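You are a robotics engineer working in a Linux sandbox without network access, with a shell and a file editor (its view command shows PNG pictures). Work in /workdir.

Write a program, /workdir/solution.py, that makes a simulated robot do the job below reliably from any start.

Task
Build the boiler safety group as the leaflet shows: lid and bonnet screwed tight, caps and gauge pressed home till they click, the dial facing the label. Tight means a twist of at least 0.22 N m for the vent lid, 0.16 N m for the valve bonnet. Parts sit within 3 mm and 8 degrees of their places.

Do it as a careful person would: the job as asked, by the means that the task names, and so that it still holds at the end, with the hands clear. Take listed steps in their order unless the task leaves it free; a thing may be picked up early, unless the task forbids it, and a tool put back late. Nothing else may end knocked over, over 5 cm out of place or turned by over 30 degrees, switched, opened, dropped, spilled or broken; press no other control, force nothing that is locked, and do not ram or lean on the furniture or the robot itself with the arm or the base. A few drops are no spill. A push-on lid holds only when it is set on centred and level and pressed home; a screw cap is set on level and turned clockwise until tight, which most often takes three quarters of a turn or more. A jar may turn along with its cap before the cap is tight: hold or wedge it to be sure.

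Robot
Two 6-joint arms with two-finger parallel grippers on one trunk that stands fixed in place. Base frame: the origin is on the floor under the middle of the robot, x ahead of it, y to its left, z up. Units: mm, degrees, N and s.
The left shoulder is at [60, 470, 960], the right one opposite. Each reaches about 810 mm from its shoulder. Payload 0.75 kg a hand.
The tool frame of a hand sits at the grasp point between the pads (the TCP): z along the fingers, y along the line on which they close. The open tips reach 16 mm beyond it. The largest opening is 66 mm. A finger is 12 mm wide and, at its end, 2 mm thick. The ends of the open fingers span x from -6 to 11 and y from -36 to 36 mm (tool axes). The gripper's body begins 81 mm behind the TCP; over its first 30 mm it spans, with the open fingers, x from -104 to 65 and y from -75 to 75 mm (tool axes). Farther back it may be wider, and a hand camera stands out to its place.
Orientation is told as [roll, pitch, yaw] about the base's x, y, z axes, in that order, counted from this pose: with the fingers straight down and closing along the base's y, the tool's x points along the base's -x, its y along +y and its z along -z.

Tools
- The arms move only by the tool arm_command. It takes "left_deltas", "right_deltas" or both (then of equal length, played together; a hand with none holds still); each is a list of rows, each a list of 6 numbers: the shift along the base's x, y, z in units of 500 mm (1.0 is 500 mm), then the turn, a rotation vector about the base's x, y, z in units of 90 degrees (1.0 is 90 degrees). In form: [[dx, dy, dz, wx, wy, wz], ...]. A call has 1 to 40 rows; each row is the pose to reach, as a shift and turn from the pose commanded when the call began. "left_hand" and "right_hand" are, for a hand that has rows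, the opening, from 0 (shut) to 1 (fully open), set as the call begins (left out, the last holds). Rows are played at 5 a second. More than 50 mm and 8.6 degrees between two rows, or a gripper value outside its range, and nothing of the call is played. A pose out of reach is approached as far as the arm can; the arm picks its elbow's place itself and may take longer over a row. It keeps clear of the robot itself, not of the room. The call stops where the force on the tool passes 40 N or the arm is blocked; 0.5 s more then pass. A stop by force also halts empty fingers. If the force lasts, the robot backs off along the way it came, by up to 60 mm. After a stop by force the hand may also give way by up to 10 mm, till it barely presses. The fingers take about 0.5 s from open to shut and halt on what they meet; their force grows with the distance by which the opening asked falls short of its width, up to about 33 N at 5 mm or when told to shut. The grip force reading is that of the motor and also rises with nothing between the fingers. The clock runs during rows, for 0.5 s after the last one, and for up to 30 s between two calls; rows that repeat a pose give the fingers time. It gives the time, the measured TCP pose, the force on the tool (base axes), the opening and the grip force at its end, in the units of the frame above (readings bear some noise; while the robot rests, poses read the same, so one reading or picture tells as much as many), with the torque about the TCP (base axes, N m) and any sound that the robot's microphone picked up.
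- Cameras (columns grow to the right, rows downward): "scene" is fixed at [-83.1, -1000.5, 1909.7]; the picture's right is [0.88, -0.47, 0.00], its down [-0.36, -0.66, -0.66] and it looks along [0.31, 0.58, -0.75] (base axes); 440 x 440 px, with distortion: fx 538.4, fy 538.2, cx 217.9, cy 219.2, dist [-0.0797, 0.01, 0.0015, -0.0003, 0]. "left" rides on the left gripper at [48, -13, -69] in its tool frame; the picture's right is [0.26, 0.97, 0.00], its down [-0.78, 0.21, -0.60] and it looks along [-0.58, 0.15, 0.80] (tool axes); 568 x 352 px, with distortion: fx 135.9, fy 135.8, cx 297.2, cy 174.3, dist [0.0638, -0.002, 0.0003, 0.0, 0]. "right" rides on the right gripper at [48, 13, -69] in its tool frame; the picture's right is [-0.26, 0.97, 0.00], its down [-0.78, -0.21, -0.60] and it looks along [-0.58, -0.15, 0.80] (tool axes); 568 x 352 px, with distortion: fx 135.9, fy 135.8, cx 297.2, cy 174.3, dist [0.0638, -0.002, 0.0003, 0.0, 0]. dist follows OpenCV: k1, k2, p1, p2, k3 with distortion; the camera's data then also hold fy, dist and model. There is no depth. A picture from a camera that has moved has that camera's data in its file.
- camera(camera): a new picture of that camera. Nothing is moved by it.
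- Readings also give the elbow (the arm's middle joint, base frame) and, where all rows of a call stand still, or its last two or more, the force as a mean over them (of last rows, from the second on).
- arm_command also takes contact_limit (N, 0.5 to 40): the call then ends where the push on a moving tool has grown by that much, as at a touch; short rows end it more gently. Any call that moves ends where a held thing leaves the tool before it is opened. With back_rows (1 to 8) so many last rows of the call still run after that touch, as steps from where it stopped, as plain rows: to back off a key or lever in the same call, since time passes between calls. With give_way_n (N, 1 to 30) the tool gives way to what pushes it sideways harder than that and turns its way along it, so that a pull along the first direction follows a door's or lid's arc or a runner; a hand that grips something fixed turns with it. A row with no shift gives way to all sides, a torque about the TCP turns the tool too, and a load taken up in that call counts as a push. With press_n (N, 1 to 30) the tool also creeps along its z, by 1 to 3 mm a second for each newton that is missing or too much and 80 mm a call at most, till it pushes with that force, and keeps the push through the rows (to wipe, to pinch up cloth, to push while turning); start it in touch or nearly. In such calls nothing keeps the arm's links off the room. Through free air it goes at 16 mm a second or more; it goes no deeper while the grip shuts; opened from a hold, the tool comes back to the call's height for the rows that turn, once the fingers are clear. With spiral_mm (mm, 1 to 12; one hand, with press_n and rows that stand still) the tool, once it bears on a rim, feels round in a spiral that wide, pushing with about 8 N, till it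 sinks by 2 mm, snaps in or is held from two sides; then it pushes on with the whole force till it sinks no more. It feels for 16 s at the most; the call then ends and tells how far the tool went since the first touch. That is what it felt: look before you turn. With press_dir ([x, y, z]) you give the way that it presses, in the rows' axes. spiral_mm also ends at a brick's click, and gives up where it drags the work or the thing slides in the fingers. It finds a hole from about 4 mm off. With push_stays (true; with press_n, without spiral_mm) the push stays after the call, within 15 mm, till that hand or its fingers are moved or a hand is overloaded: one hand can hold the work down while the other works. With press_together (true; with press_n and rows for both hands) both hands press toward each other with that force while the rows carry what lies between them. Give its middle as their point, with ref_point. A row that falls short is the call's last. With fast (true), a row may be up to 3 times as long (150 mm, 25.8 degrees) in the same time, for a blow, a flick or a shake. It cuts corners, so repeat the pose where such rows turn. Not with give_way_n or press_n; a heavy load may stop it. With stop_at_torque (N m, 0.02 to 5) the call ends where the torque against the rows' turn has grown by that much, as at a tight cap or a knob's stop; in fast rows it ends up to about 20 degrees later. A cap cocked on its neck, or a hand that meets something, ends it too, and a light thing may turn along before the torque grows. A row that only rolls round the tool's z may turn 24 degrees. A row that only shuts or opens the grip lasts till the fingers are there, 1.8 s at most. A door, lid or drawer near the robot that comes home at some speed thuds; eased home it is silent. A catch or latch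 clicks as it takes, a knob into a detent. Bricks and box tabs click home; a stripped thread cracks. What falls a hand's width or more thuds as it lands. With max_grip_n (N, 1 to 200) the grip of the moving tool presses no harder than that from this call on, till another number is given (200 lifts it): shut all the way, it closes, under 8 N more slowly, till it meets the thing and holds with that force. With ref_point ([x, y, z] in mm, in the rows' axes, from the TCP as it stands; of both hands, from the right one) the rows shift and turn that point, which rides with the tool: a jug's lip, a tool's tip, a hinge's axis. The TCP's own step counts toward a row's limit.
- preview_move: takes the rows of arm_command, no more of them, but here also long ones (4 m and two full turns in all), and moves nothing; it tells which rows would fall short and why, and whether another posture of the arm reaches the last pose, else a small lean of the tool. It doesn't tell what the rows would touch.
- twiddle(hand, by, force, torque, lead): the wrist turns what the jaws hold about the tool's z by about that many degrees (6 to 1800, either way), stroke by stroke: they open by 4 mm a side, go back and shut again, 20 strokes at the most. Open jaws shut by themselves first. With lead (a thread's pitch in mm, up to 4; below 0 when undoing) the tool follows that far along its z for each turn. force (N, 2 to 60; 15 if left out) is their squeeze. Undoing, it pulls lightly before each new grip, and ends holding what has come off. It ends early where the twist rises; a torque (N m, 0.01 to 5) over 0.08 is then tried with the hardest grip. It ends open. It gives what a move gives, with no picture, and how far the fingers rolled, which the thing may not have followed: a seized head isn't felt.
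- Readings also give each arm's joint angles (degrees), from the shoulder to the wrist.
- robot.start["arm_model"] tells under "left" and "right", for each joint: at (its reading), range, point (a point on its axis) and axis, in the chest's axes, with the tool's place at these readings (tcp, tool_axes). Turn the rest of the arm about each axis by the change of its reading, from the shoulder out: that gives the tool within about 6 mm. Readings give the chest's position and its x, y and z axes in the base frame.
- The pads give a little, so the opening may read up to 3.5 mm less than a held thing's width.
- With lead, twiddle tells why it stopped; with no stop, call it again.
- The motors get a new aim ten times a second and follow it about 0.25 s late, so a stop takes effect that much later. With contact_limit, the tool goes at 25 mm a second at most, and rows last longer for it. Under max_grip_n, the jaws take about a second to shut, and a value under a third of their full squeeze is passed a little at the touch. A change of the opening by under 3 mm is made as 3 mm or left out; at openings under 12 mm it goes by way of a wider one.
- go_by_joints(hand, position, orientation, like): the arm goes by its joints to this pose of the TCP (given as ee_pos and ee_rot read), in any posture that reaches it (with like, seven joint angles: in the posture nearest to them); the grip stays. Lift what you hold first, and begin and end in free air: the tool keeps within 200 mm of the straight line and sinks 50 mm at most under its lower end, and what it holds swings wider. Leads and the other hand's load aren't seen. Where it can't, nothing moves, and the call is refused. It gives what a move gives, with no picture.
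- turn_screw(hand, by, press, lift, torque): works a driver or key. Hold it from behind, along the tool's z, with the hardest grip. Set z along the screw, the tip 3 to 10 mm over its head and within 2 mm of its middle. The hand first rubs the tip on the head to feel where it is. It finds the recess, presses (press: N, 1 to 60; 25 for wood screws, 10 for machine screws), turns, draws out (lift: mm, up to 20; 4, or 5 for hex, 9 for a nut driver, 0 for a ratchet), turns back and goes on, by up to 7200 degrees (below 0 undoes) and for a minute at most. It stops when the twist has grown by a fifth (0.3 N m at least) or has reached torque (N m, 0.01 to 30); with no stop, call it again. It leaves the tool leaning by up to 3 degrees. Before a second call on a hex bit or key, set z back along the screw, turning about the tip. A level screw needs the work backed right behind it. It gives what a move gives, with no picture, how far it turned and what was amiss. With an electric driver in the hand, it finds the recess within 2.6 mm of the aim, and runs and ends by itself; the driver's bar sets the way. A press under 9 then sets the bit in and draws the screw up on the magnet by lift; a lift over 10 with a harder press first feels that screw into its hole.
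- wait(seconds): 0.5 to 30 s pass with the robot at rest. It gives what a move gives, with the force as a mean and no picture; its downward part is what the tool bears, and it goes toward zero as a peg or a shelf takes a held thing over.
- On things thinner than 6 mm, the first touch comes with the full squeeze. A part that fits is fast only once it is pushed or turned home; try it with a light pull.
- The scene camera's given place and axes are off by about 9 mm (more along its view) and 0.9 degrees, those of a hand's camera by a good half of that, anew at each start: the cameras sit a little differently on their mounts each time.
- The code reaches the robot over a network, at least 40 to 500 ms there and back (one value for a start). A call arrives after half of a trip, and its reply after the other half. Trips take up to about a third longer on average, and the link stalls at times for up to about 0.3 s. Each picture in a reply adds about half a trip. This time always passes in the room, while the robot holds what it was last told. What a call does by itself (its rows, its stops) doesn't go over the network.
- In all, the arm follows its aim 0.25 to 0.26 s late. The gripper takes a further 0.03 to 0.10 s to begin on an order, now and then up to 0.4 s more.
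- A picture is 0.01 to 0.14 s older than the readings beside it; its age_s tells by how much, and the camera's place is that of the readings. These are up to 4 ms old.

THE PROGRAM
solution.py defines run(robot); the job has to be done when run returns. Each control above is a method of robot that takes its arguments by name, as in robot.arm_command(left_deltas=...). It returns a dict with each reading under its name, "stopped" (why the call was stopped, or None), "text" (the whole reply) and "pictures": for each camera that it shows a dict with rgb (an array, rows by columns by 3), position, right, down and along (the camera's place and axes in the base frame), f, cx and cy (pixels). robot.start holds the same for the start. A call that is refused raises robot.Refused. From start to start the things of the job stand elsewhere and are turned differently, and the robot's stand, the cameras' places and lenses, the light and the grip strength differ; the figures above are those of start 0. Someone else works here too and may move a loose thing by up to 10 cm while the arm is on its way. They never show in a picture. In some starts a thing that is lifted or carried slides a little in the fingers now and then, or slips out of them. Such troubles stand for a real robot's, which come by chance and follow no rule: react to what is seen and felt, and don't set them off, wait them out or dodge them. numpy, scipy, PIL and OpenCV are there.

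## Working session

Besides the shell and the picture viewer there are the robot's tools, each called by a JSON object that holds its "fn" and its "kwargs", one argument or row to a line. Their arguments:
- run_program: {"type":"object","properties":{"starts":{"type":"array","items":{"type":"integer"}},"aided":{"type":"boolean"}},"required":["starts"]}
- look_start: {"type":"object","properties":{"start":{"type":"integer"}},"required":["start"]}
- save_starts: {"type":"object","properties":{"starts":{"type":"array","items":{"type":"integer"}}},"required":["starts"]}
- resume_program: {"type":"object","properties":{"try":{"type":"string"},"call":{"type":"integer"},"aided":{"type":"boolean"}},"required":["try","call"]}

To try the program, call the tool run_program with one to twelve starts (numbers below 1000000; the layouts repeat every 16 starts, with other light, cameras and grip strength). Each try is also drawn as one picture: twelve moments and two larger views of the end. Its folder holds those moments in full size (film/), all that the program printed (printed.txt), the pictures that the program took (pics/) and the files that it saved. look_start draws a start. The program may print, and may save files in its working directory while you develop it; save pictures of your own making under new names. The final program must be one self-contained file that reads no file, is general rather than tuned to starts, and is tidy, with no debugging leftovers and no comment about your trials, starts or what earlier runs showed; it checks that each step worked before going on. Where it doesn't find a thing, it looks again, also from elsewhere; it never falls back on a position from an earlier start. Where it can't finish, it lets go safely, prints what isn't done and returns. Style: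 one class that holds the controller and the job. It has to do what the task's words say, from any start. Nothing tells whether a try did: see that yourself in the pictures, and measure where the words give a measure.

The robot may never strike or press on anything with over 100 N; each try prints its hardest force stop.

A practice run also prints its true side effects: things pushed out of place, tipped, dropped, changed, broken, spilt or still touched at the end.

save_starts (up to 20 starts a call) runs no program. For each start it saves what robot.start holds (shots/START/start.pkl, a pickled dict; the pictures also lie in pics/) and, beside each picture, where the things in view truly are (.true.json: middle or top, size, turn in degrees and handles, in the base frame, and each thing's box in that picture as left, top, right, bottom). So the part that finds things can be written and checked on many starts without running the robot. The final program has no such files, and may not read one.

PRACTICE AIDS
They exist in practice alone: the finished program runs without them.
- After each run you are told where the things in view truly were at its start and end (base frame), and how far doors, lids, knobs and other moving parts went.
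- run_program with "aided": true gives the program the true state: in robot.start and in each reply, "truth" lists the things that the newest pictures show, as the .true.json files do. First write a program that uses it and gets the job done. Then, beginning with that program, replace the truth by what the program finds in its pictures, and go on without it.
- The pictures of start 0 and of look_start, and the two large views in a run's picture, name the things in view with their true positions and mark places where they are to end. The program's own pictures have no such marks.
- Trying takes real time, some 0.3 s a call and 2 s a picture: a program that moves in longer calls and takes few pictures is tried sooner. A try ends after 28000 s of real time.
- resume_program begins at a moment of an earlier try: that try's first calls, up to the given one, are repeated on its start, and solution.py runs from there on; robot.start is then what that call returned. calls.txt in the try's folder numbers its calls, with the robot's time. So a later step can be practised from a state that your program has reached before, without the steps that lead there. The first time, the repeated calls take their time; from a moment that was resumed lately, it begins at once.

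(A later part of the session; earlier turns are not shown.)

```bash
cd /workdir; ls; ls src dev runs; wc -l src/*.py; cat src/a_math.py
```

```text
dev
pics
runs
shots
solution.py
src
start0
tools_montage.py
v
dev:
G.pkl
L.py
P.pkl
S.pkl
V.pkl
_lib.py
a1.py
a2.py
a3.py
a4.py
a5.py
a6.py
a7.py
a8.py
a9.py
b1.py
b2.py
b3.py
b4.py
b5.py
b6.py
b7.py
b8.py
b9.py
base.py
c1.py
c2.py
c3.py
c4.py
cams.pkl
e1.py
e2.py
e3.py
edges.py
fing.pkl
fing.py
geo.py
kin.py
mk.py
mounts.pkl
rec.py
vis.py
x1.py

runs:
002_start1
003_start3
005_start3
006_start10
006_start12
006_start14
006_start15
006_start2
006_start8
007_start3

src:
a_math.py
b_shapes.py
c_edges.py
d_parts.py
k_robot.py
  168 src/a_math.py
   67 src/b_shapes.py
  268 src/c_edges.py
   17 src/d_parts.py
  280 src/k_robot.py
  800 total
"""Builds the boiler safety group with two arms and their hand cameras.

Units are mm, degrees and N. Poses are 4 x 4 matrices. The work frame has its origin on the kit board under the
middle of the stand, x away from the label, y toward the vent and z up.
"""
from types import SimpleNamespace as Item

import cv2
import numpy as np
from scipy.spatial.transform import Rotation

X, Y, Z = np.eye(3)


# ---------------------------------------------------------------------------------------------------- poses

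def unit(v):
    return v / np.maximum(np.linalg.norm(v, axis=-1, keepdims=True), 1e-12)


def pose(place=(0, 0, 0), axes=np.eye(3)):
    place, axes = np.asarray(place, float), np.asarray(axes, float)
    out = np.zeros(np.broadcast_shapes(place.shape[:-1], axes.shape[:-2]) + (4, 4))
    out[..., :3, :3], out[..., :3, 3], out[..., 3, 3] = axes, place, 1
    return out


def turn(vector):
    """Rotation matrices of rotation vectors."""
    vector = np.array(vector, float)
    return Rotation.from_rotvec(vector.reshape(-1, 3), degrees=True).as_matrix().reshape(vector.shape + (3,))


def spin(axis, angle):
    """The pose that is turned about the x, y or z axis (0, 1, 2)."""
    angle = np.radians(angle)
    i, j = (axis + 1) % 3, (axis + 2) % 3
    out = pose(np.zeros(np.shape(angle) + (3,)))
    out[..., i, i] = out[..., j, j] = np.cos(angle)
    out[..., j, i], out[..., i, j] = np.sin(angle), -np.sin(angle)
    return out


def rise(height):
    return pose(np.multiply.outer(height, Z))


def invert(frame):
    axes = frame[..., :3, :3].swapaxes(-1, -2)
    return pose(-(axes @ frame[..., :3, 3:])[..., 0], axes)


def carry(frame, points):
    return points @ frame[..., :3, :3].swapaxes(-1, -2) + (frame[..., None, :3, 3] if np.ndim(points) > 1
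                                                           else frame[..., :3, 3])


def nudge(frame, step):
    """Shifts a pose by step[:3] and turns it about its origin by step[3:]."""
    step = np.asarray(step, float)
    return pose(frame[..., :3, 3] + step[..., :3], turn(step[..., 3:]) @ frame[..., :3, :3])


def gap(goal, start):
    """The step that nudges start onto goal."""
    rotation = goal[..., :3, :3] @ start[..., :3, :3].swapaxes(-1, -2)
    vector = Rotation.from_matrix(rotation.reshape(-1, 3, 3)).as_rotvec(degrees=True)
    return np.concatenate([goal[..., :3, 3] - start[..., :3, 3], vector.reshape(rotation.shape[:-1])], -1)


def angle_between(a, b):
    return np.degrees(np.arccos(np.clip(np.sum(unit(a) * unit(b), -1), -1, 1)))


def swing(a, b):
    """The shortest rotation vector that takes direction a to direction b."""
    return unit(np.cross(a, b) + 1e-9 * X) * angle_between(a, b)[..., None]


def heading(v):
    return np.degrees(np.arctan2(v[..., 1], v[..., 0]))


def wrap(angle):
    return (angle + 180) % 360 - 180


def mesh(*ranges):
    """All combinations of the given values, one per row."""
    return np.stack(np.meshgrid(*ranges, indexing='ij'), -1).reshape(-1, len(ranges)).astype(float)


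def aim(place, azimuth, lean):
    """A tool pose whose fingers point down, leaning toward the azimuth, with the camera on the low side."""
    return pose(place) @ spin(2, azimuth) @ spin(1, 180 - np.asarray(lean, float))


# ------------------------------------------------------------------------------------------------------ arms

SHOULDERS = {'left': np.array([60., 470, 960]), 'right': np.array([60., -470, 960])}
UPPER_ARM, ELBOW_BEND, FOREARM, HAND_LENGTH = np.hypot(300, 60), np.degrees(np.arctan2(60, 300)), 300., 199.7
JOINT_LOW = np.array([-150., -60, 27, -120, 10, -165])
JOINT_HIGH = np.array([150., 67.5, 150, 120, 115, 165])
JOINT_PLAY = np.array([.14, .52, .32, .14, .2, .18])
JOINT_STIFFNESS = np.array([2.5, 4.9, 4.5, 1., 2.4, .7])
MAX_OPENING = 66.


def links(q, stretch=(0, 0)):
    """The frames of the six joints and of the tool, seen from the shoulder."""
    q, stretch = np.moveaxis(np.asarray(q, float), -1, 0), np.moveaxis(np.asarray(stretch, float), -1, 0)
    waist = spin(2, q[0])
    shoulder = waist @ spin(1, q[1] + ELBOW_BEND)
    elbow = shoulder @ rise(UPPER_ARM + stretch[0]) @ spin(1, q[2] - ELBOW_BEND)
    forearm = elbow @ rise(FOREARM + stretch[1]) @ spin(2, q[3])
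    wrist = forearm @ spin(1, q[4])
    flange = wrist @ spin(2, q[5])
    return waist, shoulder, elbow, forearm, wrist, flange, flange @ rise(HAND_LENGTH)


def joints_for(tool, stretch=(0, 0)):
    """Inverse of links, with the elbow up and the wrist bent down. Out of reach, the elbow comes out straight."""
    upper, fore = UPPER_ARM + stretch[0], FOREARM + stretch[1]
    wrist = tool[..., :3, 3] - HAND_LENGTH * tool[..., :3, 2]
    bend = np.arccos(np.clip((np.sum(wrist ** 2, -1) - upper ** 2 - fore ** 2) / (2 * upper * fore), -1, 1))
    lean = (np.arctan2(np.hypot(wrist[..., 0], wrist[..., 1]), wrist[..., 2])
            - np.arctan2(fore * np.sin(bend), upper + fore * np.cos(bend)))
    waist, lean, bend = heading(wrist), np.degrees(lean), np.degrees(bend)
    rest = spin(1, -lean - bend) @ spin(2, -waist) @ tool
    return np.stack([waist, lean - ELBOW_BEND, bend + ELBOW_BEND, heading(rest[..., :3, 2]),
                     angle_between(rest[..., :3, 2], Z), heading(rest[..., 2, :3] * [-1, 1, 1])], -1)


def joint_room(q):
    """Degrees left to the nearest joint limit."""
    return np.minimum(q - JOINT_LOW, JOINT_HIGH - q).min(-1)


def joint_torques(q, force, place):
    """Torques (N m) at the joints of a force that acts at a place seen from the shoulder."""
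    return np.stack([np.sum(frame[..., :3, axis] * np.cross(place - frame[..., :3, 3], force), -1) / 1000
                     for frame, axis in zip(links(q), (2, 1, 1, 2, 1, 2))], -1)


def joint_sag(q):
    """Degrees by which the joints hang under their command."""
    frames = links(q)
    hand = joint_torques(q, -8.8 * Z, carry(frames[5], 75 * Z))
    forearm = joint_torques(q, -7.4 * Z, carry(frames[2], 150 * Z)) * [1, 1, 1, 0, 0, 0]
    upper = joint_torques(q, -7.8 * Z, carry(frames[1], 215 * Z)) * [1, 1, 0, 0, 0, 0]
    return (hand + forearm + upper) * [0, .14, .13, 1., .38, 0]


# An arm's errors: joint zeros (6), shoulder place and turn (6), link lengths (2), tool place and turn (6).
ARM_ERROR_SPREAD = np.array([1, .6, .6, 2.5, 1.8, 3, 5, 4, 2, .25, .25, .25, 1.2, 1.2, .7, .7, .7, .2, .2, .2])


def arm_frames(side, errors, layout):
    """The shoulder in the work frame and the true tool in the read one. The layout is the stand's x, y, z, yaw."""
    work = pose(layout[..., :3]) @ spin(2, layout[..., 3])
    return invert(work) @ nudge(pose(SHOULDERS[side]), errors[..., 6:12]), nudge(np.eye(4), errors[..., 14:])


def true_tool(side, q, errors, layout):
    shoulder, tool = arm_frames(side, errors, layout)
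    return shoulder @ links(q + errors[..., :6], errors[..., 12:14])[-1] @ tool
```

```bash
cd /workdir; cat src/b_shapes.py src/c_edges.py
```

```text
# ---------------------------------------------------------------------------------------------------- things

def log_colour(rgb):
    """Log brightness, a red-to-green and a blue-to-yellow balance."""
    red, green, blue = np.moveaxis(np.log(np.maximum(np.asarray(rgb, np.float32), 0) + 8), -1, 0)
    return np.stack([green, red - green + .55 * (blue - green), blue - green], -1)


def board_colour(tone, guess):
    """The board's log colour in a picture, which serves as its white balance."""
    tone = tone[::3, ::3].reshape(-1, 3)
    for width in (2.5, 1.8, 1.2, 1, 1):
        near = np.all(abs(tone - guess) < width * np.array([.3, .03, .06]), 1)
        guess = np.median(tone[near], 0) if near.sum() > 150 else guess
    return guess


# Log colour of each material against the board's, and its spread.
COLOURS = {
    'wood': ((-.08, 0, 0), (.16, .025, .035)), 'bench': ((-.37, -.175, .17), (.18, .025, .035)),
    'plate': ((-.65, -.065, .37), (.25, .025, .04)), 'rim': ((-1.14, -.02, .22), (.2, .04, .06)),
    'brass': ((-.3, -.15, -.36), (.7, .06, .16)), 'white': ((0, 0, .22), (.22, .025, .04)),
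    'black': ((-1, .01, .2), (.28, .035, .08)), 'red': ((-.8, .68, .14), (.35, .16, .09)),
    'fibre': ((-.65, .5, .08), (.2, .12, .06)), 'steel': ((-.35, .01, .19), (.3, .025, .045)),
    'oak': ((-.45, .05, -.09), (.3, .03, .06)), 'finger': ((-1.6, 0, .22), (.4, .07, .1)),
    'room': ((-.2, 0, .2), (.8, .08, .12))}
MATERIAL = {name: k for k, name in enumerate(COLOURS)}
COLOUR_MEAN, COLOUR_SPREAD = np.array(list(COLOURS.values())).swapaxes(0, 1)
COLOUR_STEP = COLOUR_MEAN[:, None] - COLOUR_MEAN
CONTRAST = COLOUR_STEP / (COLOUR_SPREAD[:, None] ** 2 + COLOUR_SPREAD ** 2)
CONTRAST /= np.sum(CONTRAST * COLOUR_STEP, -1, keepdims=True) + 1e-9


def disc(material, radius, low, high, at=(0, 0, 0), axis=2, bore=0, exact=True):
    """A cylinder along an axis. Only the edges of exact solids are measured against."""
    axes = np.roll(np.eye(3), 2 - axis, 1)
    return Item(material=MATERIAL[material], pose=pose(at + axes[:, 2] * (low + high) / 2, axes), round=True,
                half=np.array([radius, radius, (high - low) / 2]), bore=bore, exact=exact)


def block(material, low, high, exact=True):
    return Item(material=MATERIAL[material], pose=pose(np.add(low, high) / 2), round=False,
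                half=np.subtract(high, low) / 2, bore=0, exact=exact)


BENCH_TOP, PLATE_TOP = -12., 12.
VENT, SOCKET, VALVE = 75 * Y, 0 * Y, -75 * Y
BOARD = Item(name='board', pose=np.eye(4), solids=[
    block('wood', (-120, -370, BENCH_TOP), (180, 370, 0)),
    block('bench', (-170, -900, -40), (600, 900, BENCH_TOP), exact=False),
    block('oak', (86.3, 176.3, 0), (134.2, 224.2, 18)), block('oak', (-70, 279, 0), (-10, 285, 8), exact=False),
    block('oak', (-70, 295, 0), (-10, 301, 8), exact=False), disc('oak', 3.4, 0, 13, (-40, -200, 0), exact=False),
    disc('oak', 15, 0, 2.5, (40, -290, 0), bore=11, exact=False)])
STAND = Item(name='stand', pose=np.eye(4), solids=[
    block('plate', (-55, -120, 11.6), (55, 120, PLATE_TOP)), block('rim', (-55, -120, 0), (55, 120, 11.6), exact=False),
    block('white', (-51.6, -55.3, 11.8), (-38.1, 55.3, 12.1)), disc('brass', 17, 12, 31, exact=False),
    block('brass', (-14.95, -83.3, 31.2), (14.95, 82.7, 54.1)), disc('brass', 11.8, 54, 72, SOCKET),
    disc('brass', 24.75, 54.3, 88.2, VENT), disc('brass', 20.8, 88, 100, VENT),
    disc('brass', 18.75, 50.2, 78.1, VALVE), disc('brass', 15, 78, 89.8, VALVE),
    disc('brass', 15, -120, -80, (0, 0, 63), 1, exact=False)])

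# A finger in the tool frame, y counted from its pad: sections of z, x from, x to, y from, y to.
FINGER = np.array([[16, -2.6, 7.4, 0, 1.5], [-17, -14, 14.2, 3, 14.7], [-35, -20.5, 17, 5, 31],
                   [-50, -25.5, 29, 6, 26], [-85, -38, 12, 8, 44]])
FINGER_CORNERS = np.array([[7.4, .4, 16.1], [-2.4, .1, 15.8], [-24.5, 6.2, -47.1], [14.2, 14.7, -16.7]])


# ---------------------------------------------------------------------------------------------------- seeing

def project(view, points, camera=None):
    """Pixels of points; a camera pose other than the view's own may be given."""
    local = carry(invert(view.camera if camera is None else camera), points)
    depth = np.maximum(local[..., 2], 1e-3)
    x, y = local[..., 0] / depth, local[..., 1] / depth
    k1, k2, p1, p2, k3 = view.distortion
    r2 = np.minimum(x * x + y * y, 9)
    gain = 1 + r2 * (k1 + r2 * (k2 + r2 * k3))
    return np.stack([x * gain + 2 * p1 * x * y + p2 * (r2 + 2 * x * x),
                     y * gain + p1 * (r2 + 2 * y * y) + 2 * p2 * x * y], -1) * view.focal + view.centre


def sight_lines(view, pixels):
    """Directions of pixels in the camera's axes."""
    lens = np.array([[view.focal[0], 0, view.centre[0]], [0, view.focal[1], view.centre[1]], [0, 0, 1]])
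    flat = cv2.undistortPointsIter(pixels.reshape(-1, 1, 2), lens, view.distortion, None, None, (3, 50, 1e-8))
    return np.c_[flat[:, 0], np.ones(len(flat))]


def sample(image, pixels, method=cv2.INTER_LINEAR, outside=None):
    """The image at rows by columns of pixels."""
    border = dict(borderMode=cv2.BORDER_REPLICATE) if outside is None else dict(borderValue=outside)
    return cv2.remap(image, np.clip(pixels, -999, 9999).astype(np.float32), None, method, **border)


def cast(bodies, origin, directions):
    """How far each ray runs to the first solid, that solid's material and the number of its body."""
    solids = [(solid, body.pose @ solid.pose, k) for k, body in enumerate(bodies) for solid in body.solids]
    back = invert(np.array([frame for _, frame, _ in solids]))
    half = np.array([solid.half for solid, _, _ in solids])[:, None]
    is_round, bore = (np.array([getattr(solid, key) for solid, _, _ in solids])[:, None] for key in ('round', 'bore'))
    start = carry(back, np.reshape(origin, (-1, 3)))
    way = np.reshape(directions, (-1, 3)) @ back[:, :3, :3].swapaxes(1, 2)
    way = np.where(abs(way) < 1e-7, 1e-7, way)
    one, other = (-half - start) / way, (half - start) / way
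    low, high = np.minimum(one, other), np.maximum(one, other)
    a, b, c = (u[..., 0] * v[..., 0] + u[..., 1] * v[..., 1] for u, v in ((way, way), (start, way), (start, start)))
    outer, inner = (np.sqrt(np.maximum(b * b - a * (c - radius ** 2), 0)) for radius in (half[..., 0], bore))
    near = np.maximum(np.where(is_round, (-b - outer) / a, np.maximum(low[..., 0], low[..., 1])), low[..., 2])
    far = np.minimum(np.where(is_round, (outer - b) / a, np.minimum(high[..., 0], high[..., 1])), high[..., 2])
    near = np.where(abs(near * a + b) < inner, (inner - b) / a, near)
    reach = np.where((near < far) & (near > 0), near, np.inf)
    first, reach = reach.argmin(0), reach.min(0)
    hit = np.isfinite(reach)
    return (reach, np.where(hit, np.array([solid.material for solid, _, _ in solids])[first], MATERIAL['room']),
            np.where(hit, np.array([k for _, _, k in solids])[first], -1))


def outline(solid, eye, spacing):
    """Points on a solid's silhouette, its direction there and a way out of the solid, in the solid's frame."""
    half, lines, pieces = solid.half, [], []
    if solid.round:
        count = int(np.clip(2 * np.pi * half[0] / spacing, 12, 70))
        angles = (np.arange(count) + .5) * 2 * np.pi / count
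        ring = np.c_[np.cos(angles), np.sin(angles), np.zeros(count)]
        for end in (-1, 1):
            seen = end * eye[2] > half[2]
            out = ring[(ring @ eye > half[0]) != seen]
            pieces.append((out * half[0] + end * half[2] * Z, np.cross(Z, out), out + end * Z))
            out = ring[((ring @ eye < solid.bore) != seen) & (solid.bore > 0)]
            pieces.append((out * solid.bore + end * half[2] * Z, np.cross(Z, out), end * Z - out))
        if np.hypot(*eye[:2]) > half[0]:
            for side in (-1, 1):
                out = turn(Z * (heading(eye) + side * np.degrees(np.arccos(half[0] / np.hypot(*eye[:2])))))[:, 0]
                lines.append((out * half[0], 2, out))
    else:
        for i, j, k in ((0, 1, 2), (1, 2, 0), (2, 0, 1)):
            for u, v in ((-1, -1), (-1, 1), (1, -1), (1, 1)):
                if (u * eye[i] > half[i]) != (v * eye[j] > half[j]):
                    out = u * np.eye(3)[i] + v * np.eye(3)[j]
                    lines.append((out * half, k, out))
    for middle, k, out in lines:
        count = int(min(2 * half[k] / spacing + .6, 80))
        along = np.tile(np.eye(3)[k], (count, 1))
        points = middle + along * (half[k] * ((2 * np.arange(count)[:, None] + 1) / max(count, 1) - 1))
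        pieces.append((points, along, np.tile(out, (count, 1))))
    return [np.vstack(column) for column in zip(*pieces)] if pieces else [np.zeros((0, 3))] * 3


def edge_points(view, points, along, out):
    """Edge points with their outward normals in space and in the picture, and the pixels per mm across them."""
    normal = unit(np.cross(points - view.camera[:3, 3], along))
    normal *= np.sign(np.sum(normal * out, 1))[:, None]
    pixel = project(view, points)
    across = unit((project(view, points + .01 * unit(along)) - pixel)[:, ::-1] * [1, -1])
    gain = np.sum((project(view, points + .1 * normal) - pixel) * across, 1) / .1
    return Item(point=points, normal=normal, pixel=pixel, across=across * np.sign(gain)[:, None], gain=abs(gain))


def subset(edges, keep):
    return Item(**{key: value[keep] for key, value in vars(edges).items()})


def in_sight(view, points):
    """Which points lie inside the picture and are not behind the fingers."""
    local = carry(invert(view.camera), points)
    hidden = sample(view.hidden, project(view, points)[None], cv2.INTER_NEAREST, 1)[0]
    return (local[:, 2] > 10) & (np.hypot(local[:, 0], local[:, 1]) < 2.4 * local[:, 2]) & (hidden == 0)


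def contour(view, body, world, spacing=2.5):
    """The visible points of a body's silhouette at which it stands out from another material."""
    eye, pieces = view.camera[:3, 3], []
    for solid in body.solids:
        if solid.exact:
            frame = body.pose @ solid.pose
            local = carry(invert(frame), eye)
            distance = max(np.linalg.norm(np.maximum(abs(local) - solid.half, 0)), 40)
            points, along, out = outline(solid, local, spacing * distance / view.focal[0])
            pieces.append((carry(frame, points), along @ frame[:3, :3].T, out @ frame[:3, :3].T,
                           np.full(len(points), solid.material)))
    points, along, out, material = map(np.concatenate, zip(*pieces))
    edges = edge_points(view, points, along, out)
    edges.inside = edges.outside = material
    edges = subset(edges, in_sight(view, points))
    if len(edges.point):
        rays = edges.point - eye
        pixel = edges.normal * np.linalg.norm(rays, axis=1)[:, None] / view.focal[0]
        reach, seen, _ = cast(world, eye, np.vstack([rays + 1.5 * pixel, rays + .2 * pixel, rays - .1 * pixel]))
        reach, (edges.outside, beside, within) = reach[:len(rays)], seen.reshape(3, -1)
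        edges = subset(edges, (reach > .91) & (edges.outside != edges.inside) & (beside == edges.outside)
                       & (within == edges.inside))
    return edges


def find_edges(view, edges, radius):
    """Pixels from each edge point to the matching colour step in the picture, and how far that is trusted."""
    if not len(edges.point):
        return np.zeros(0), np.zeros(0)
    steps = np.arange(-radius - 3, radius + 3.01, .5)
    pixels = edges.pixel[:, None] + edges.across[:, None] * steps[:, None]
    aside = edges.across[:, None, ::-1] * [.8, -.8]
    colours = sum(sample(view.rgb, pixels + k * aside, cv2.INTER_CUBIC) / 3 for k in (-1, 0, 1))
    tone = log_colour(colours) - view.balance - COLOUR_MEAN[edges.outside, None]
    shade = np.clip(np.einsum('nkc,nc->nk', tone, CONTRAST[edges.inside, edges.outside]), -.1, 1)
    drop = (shade[:, 2:-10] + shade[:, 3:-9] + shade[:, 4:-8] - shade[:, 8:-4] - shade[:, 9:-3] - shade[:, 10:-2]) / 3
    score = drop * (1 - .35 * (steps[6:-6] / (radius + .5)) ** 2)
    score[sample(view.hidden, pixels[:, 6:-6], cv2.INTER_NEAREST, 1) > 0] = 0
    rows, best = np.arange(len(score)), score.argmax(1)
    strength = drop[rows, best] * (score[rows, best] > 0)
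    mix = np.einsum('nkc,nc->nk', colours, colours[rows, best + 2] - colours[rows, best + 10])
    slope = np.zeros_like(mix)
    slope[:, 2:-2] = mix[:, :-4] + mix[:, 1:-3] - mix[:, 3:-1] - mix[:, 4:]
    peak = best + 3 + slope[rows[:, None], best[:, None] + np.arange(3, 10)].argmax(1)
    before, top, after = (slope[rows, peak + k] for k in (-1, 0, 1))
    offset = steps[peak] + .5 * np.clip(.5 * (before - after) / np.minimum(before - 2 * top + after, -1e-6), -.5, .5)
    return offset, np.clip((strength - .2) / .3, 0, 1) * (top >= np.maximum(before, after))


def edge_motion(edges, pivot):
    """Pixels that each edge point moves per mm and degree of its body's motion about the pivot."""
    push = edges.normal * edges.gain[:, None]
    return np.c_[push, np.radians(np.cross(edges.point - pivot, push))]


def align(frame, spread, measure, radii):
    """Moves a pose, known to the given covariance, till the edges that measure(pose, radius) finds fit it."""
    start, firmness, fit = frame, np.linalg.inv(spread), None
    for radius in radii:
        motion, offset, trust = measure(frame, radius)
        step, noise = np.zeros(6), max(.7, radius / 3)
        for _ in range(6):
            weight = trust / (1 + ((offset - motion @ step) / max(.8, .5 * radius)) ** 2) ** 2
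            information = motion.T @ (motion * weight[:, None]) / noise ** 2
            step = np.linalg.solve(information + firmness,
                                   motion.T @ (weight * offset) / noise ** 2 + firmness @ gap(start, frame))
        frame = nudge(frame, step)
        fit = Item(pose=frame, information=information, count=len(offset), support=weight.sum() / max(len(offset), 1),
                   pull=motion.T @ (weight * (offset - motion @ step)) / noise ** 2)
    return fit


def behind_fingers(origin, directions, opening):
    """Which rays, given in the tool frame, run through a finger."""
    hit = np.zeros(len(directions), bool)
    for side in (-1, 1):
        start, ways = origin * [1, side, 1] - Y * opening / 2, (directions * [1, side, 1]).astype(np.float32)
        for front, back in zip(FINGER, FINGER[1:]):
            slope = (back - front)[1:] / (back - front)[0]
            signs = np.array([-1, 1, -1, 1])
            faces = np.vstack([signs[:, None] * np.c_[np.eye(2)[[0, 0, 1, 1]], -slope], Z, -Z])
            limits = np.r_[signs * (front[1:] - slope * front[0]), front[0], -back[0]]
            rate = faces.astype(np.float32) @ ways.T + 1e-9
            reach = (limits - faces @ start).astype(np.float32)[:, None] / rate
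            hit |= np.where(rate < 0, reach, 0).max(0) < np.where(rate > 0, reach, 1e9).min(0)
    return hit


def finger_edges(view, opening):
    """The sharp edges of both fingers, for a view whose camera is given in the tool frame."""
    pieces = []
    for side in (-1, 1):
        corners = (FINGER_CORNERS + Y * opening / 2) * [1, side, 1]
        for a, b, count in ((0, 1, 3), (1, 2, 24), (0, 3, 16)):
            points = np.linspace(corners[a], corners[b], count + 2)[1:-1]
            pieces.append((points, np.tile(corners[b] - corners[a], (count, 1)), points - corners.mean(0)))
    edges = edge_points(view, *map(np.vstack, zip(*pieces)))
    edges.inside, edges.outside = (np.full(len(edges.point), MATERIAL[name]) for name in ('finger', 'room'))
    return edges


def camera_mount(views, drawn):
    """Where the camera truly sits in the tool frame, from how it sees the fingers."""
    views = [Item(**dict(vars(view), camera=drawn, hidden=0 * view.hidden)) for view in views]
    shifts = mesh(*[np.arange(-18, 18.1, 1.5)] * 3)
    score = -np.sum(shifts ** 2, 1) / 3000
    for view in views[:3]:
        edges = subset(finger_edges(view, view.opening), slice(None, None, 2))
        pixels = project(view, edges.point - shifts[:, None])
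        light = cv2.GaussianBlur(log_colour(view.rgb)[..., 0], (0, 0), 1.2)
        rise_across = sample(light, pixels + 3 * edges.across) - sample(light, pixels - 3 * edges.across)
        score += np.clip(rise_across, -.3, 1).mean(1)

    def measure(mount, radius):
        found = []
        for view in views:
            view.camera = mount
            edges = finger_edges(view, view.opening)
            found.append((-edge_motion(edges, mount[:3, 3]), *find_edges(view, edges, radius)))
        return map(np.concatenate, zip(*found))
    return align(nudge(drawn, np.r_[shifts[score.argmax()], 0, 0, 0]), variance(5, .2), measure, (6, 4, 3, 2, 2)).pose


def variance(shift, angle):
    """The covariance of a pose from the spread of its shift and of its turn."""
    return np.diag(np.r_[np.ones(3) * shift, np.ones(3) * angle] ** 2)


def material_odds(view):
    """For each pixel, the likelihood of each material."""
    tone = log_colour(cv2.GaussianBlur(view.rgb, (0, 0), .6)) - view.balance
    tone[..., 1] += (view.rgb[..., 0] > 249) * np.clip(-tone[..., 1], 0, .12)
    odds = [(1 + np.sum(((tone - mean) / spread) ** 2, -1) / 6) ** -4.5 / spread.prod()
            for mean, spread in zip(COLOUR_MEAN.astype(np.float32), COLOUR_SPREAD.astype(np.float32))]
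    return dict(zip(COLOURS, odds))


def from_above(view, image, places, height):
    """An image of the view laid onto a level grid of places, and where that grid is in sight."""
    points = np.concatenate([places, np.full(places.shape[:-1] + (1,), height)], -1)
    pixels = project(view, points)
    local = carry(invert(view.camera), points)
    seen = (sample(view.hidden, pixels, cv2.INTER_NEAREST, 1) == 0) & (local[..., 2] > 0)
    return sample(image, pixels) * seen, seen


def find_stand(view):
    """The stand's x, y and yaw in the frame of a view's camera pose, and how well it matches there."""
    xs, ys = np.arange(-420, 420, 6.), np.arange(-600, 600, 6.)
    odds = material_odds(view)
    total = sum(odds.values())
    maps = {name: from_above(view, odds[name] / total, mesh(xs, ys).reshape(len(xs), -1, 2), 8)[0]
            for name in ('plate', 'wood', 'brass')}
    best = (0, None)
    for yaw in range(-60, 61, 5):
        x, y = abs(mesh(*[np.arange(-180, 181, 6.)] * 2) @ spin(2, yaw)[:2, :2]).T.reshape(2, 61, 61)
        plate, bar, near = (x < 55) & (y < 120), (x < 25) & (y < 95), (x < 100) & (y < 165)
        patterns = {'plate': plate & ~bar, 'wood': near & ~plate, 'brass': plate}
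        shares = [cv2.filter2D(maps[name], -1, pattern / pattern.sum(), borderType=cv2.BORDER_CONSTANT)
                  for name, pattern in patterns.items()]
        score = shares[0] * shares[1] * np.minimum(shares[2] * 8, 1)
        i, j = np.unravel_index(score.argmax(), score.shape)
        best = max(best, (score[i, j], (xs[i], ys[j], yaw)), key=lambda pair: pair[0])
    return best[1], best[0]
```

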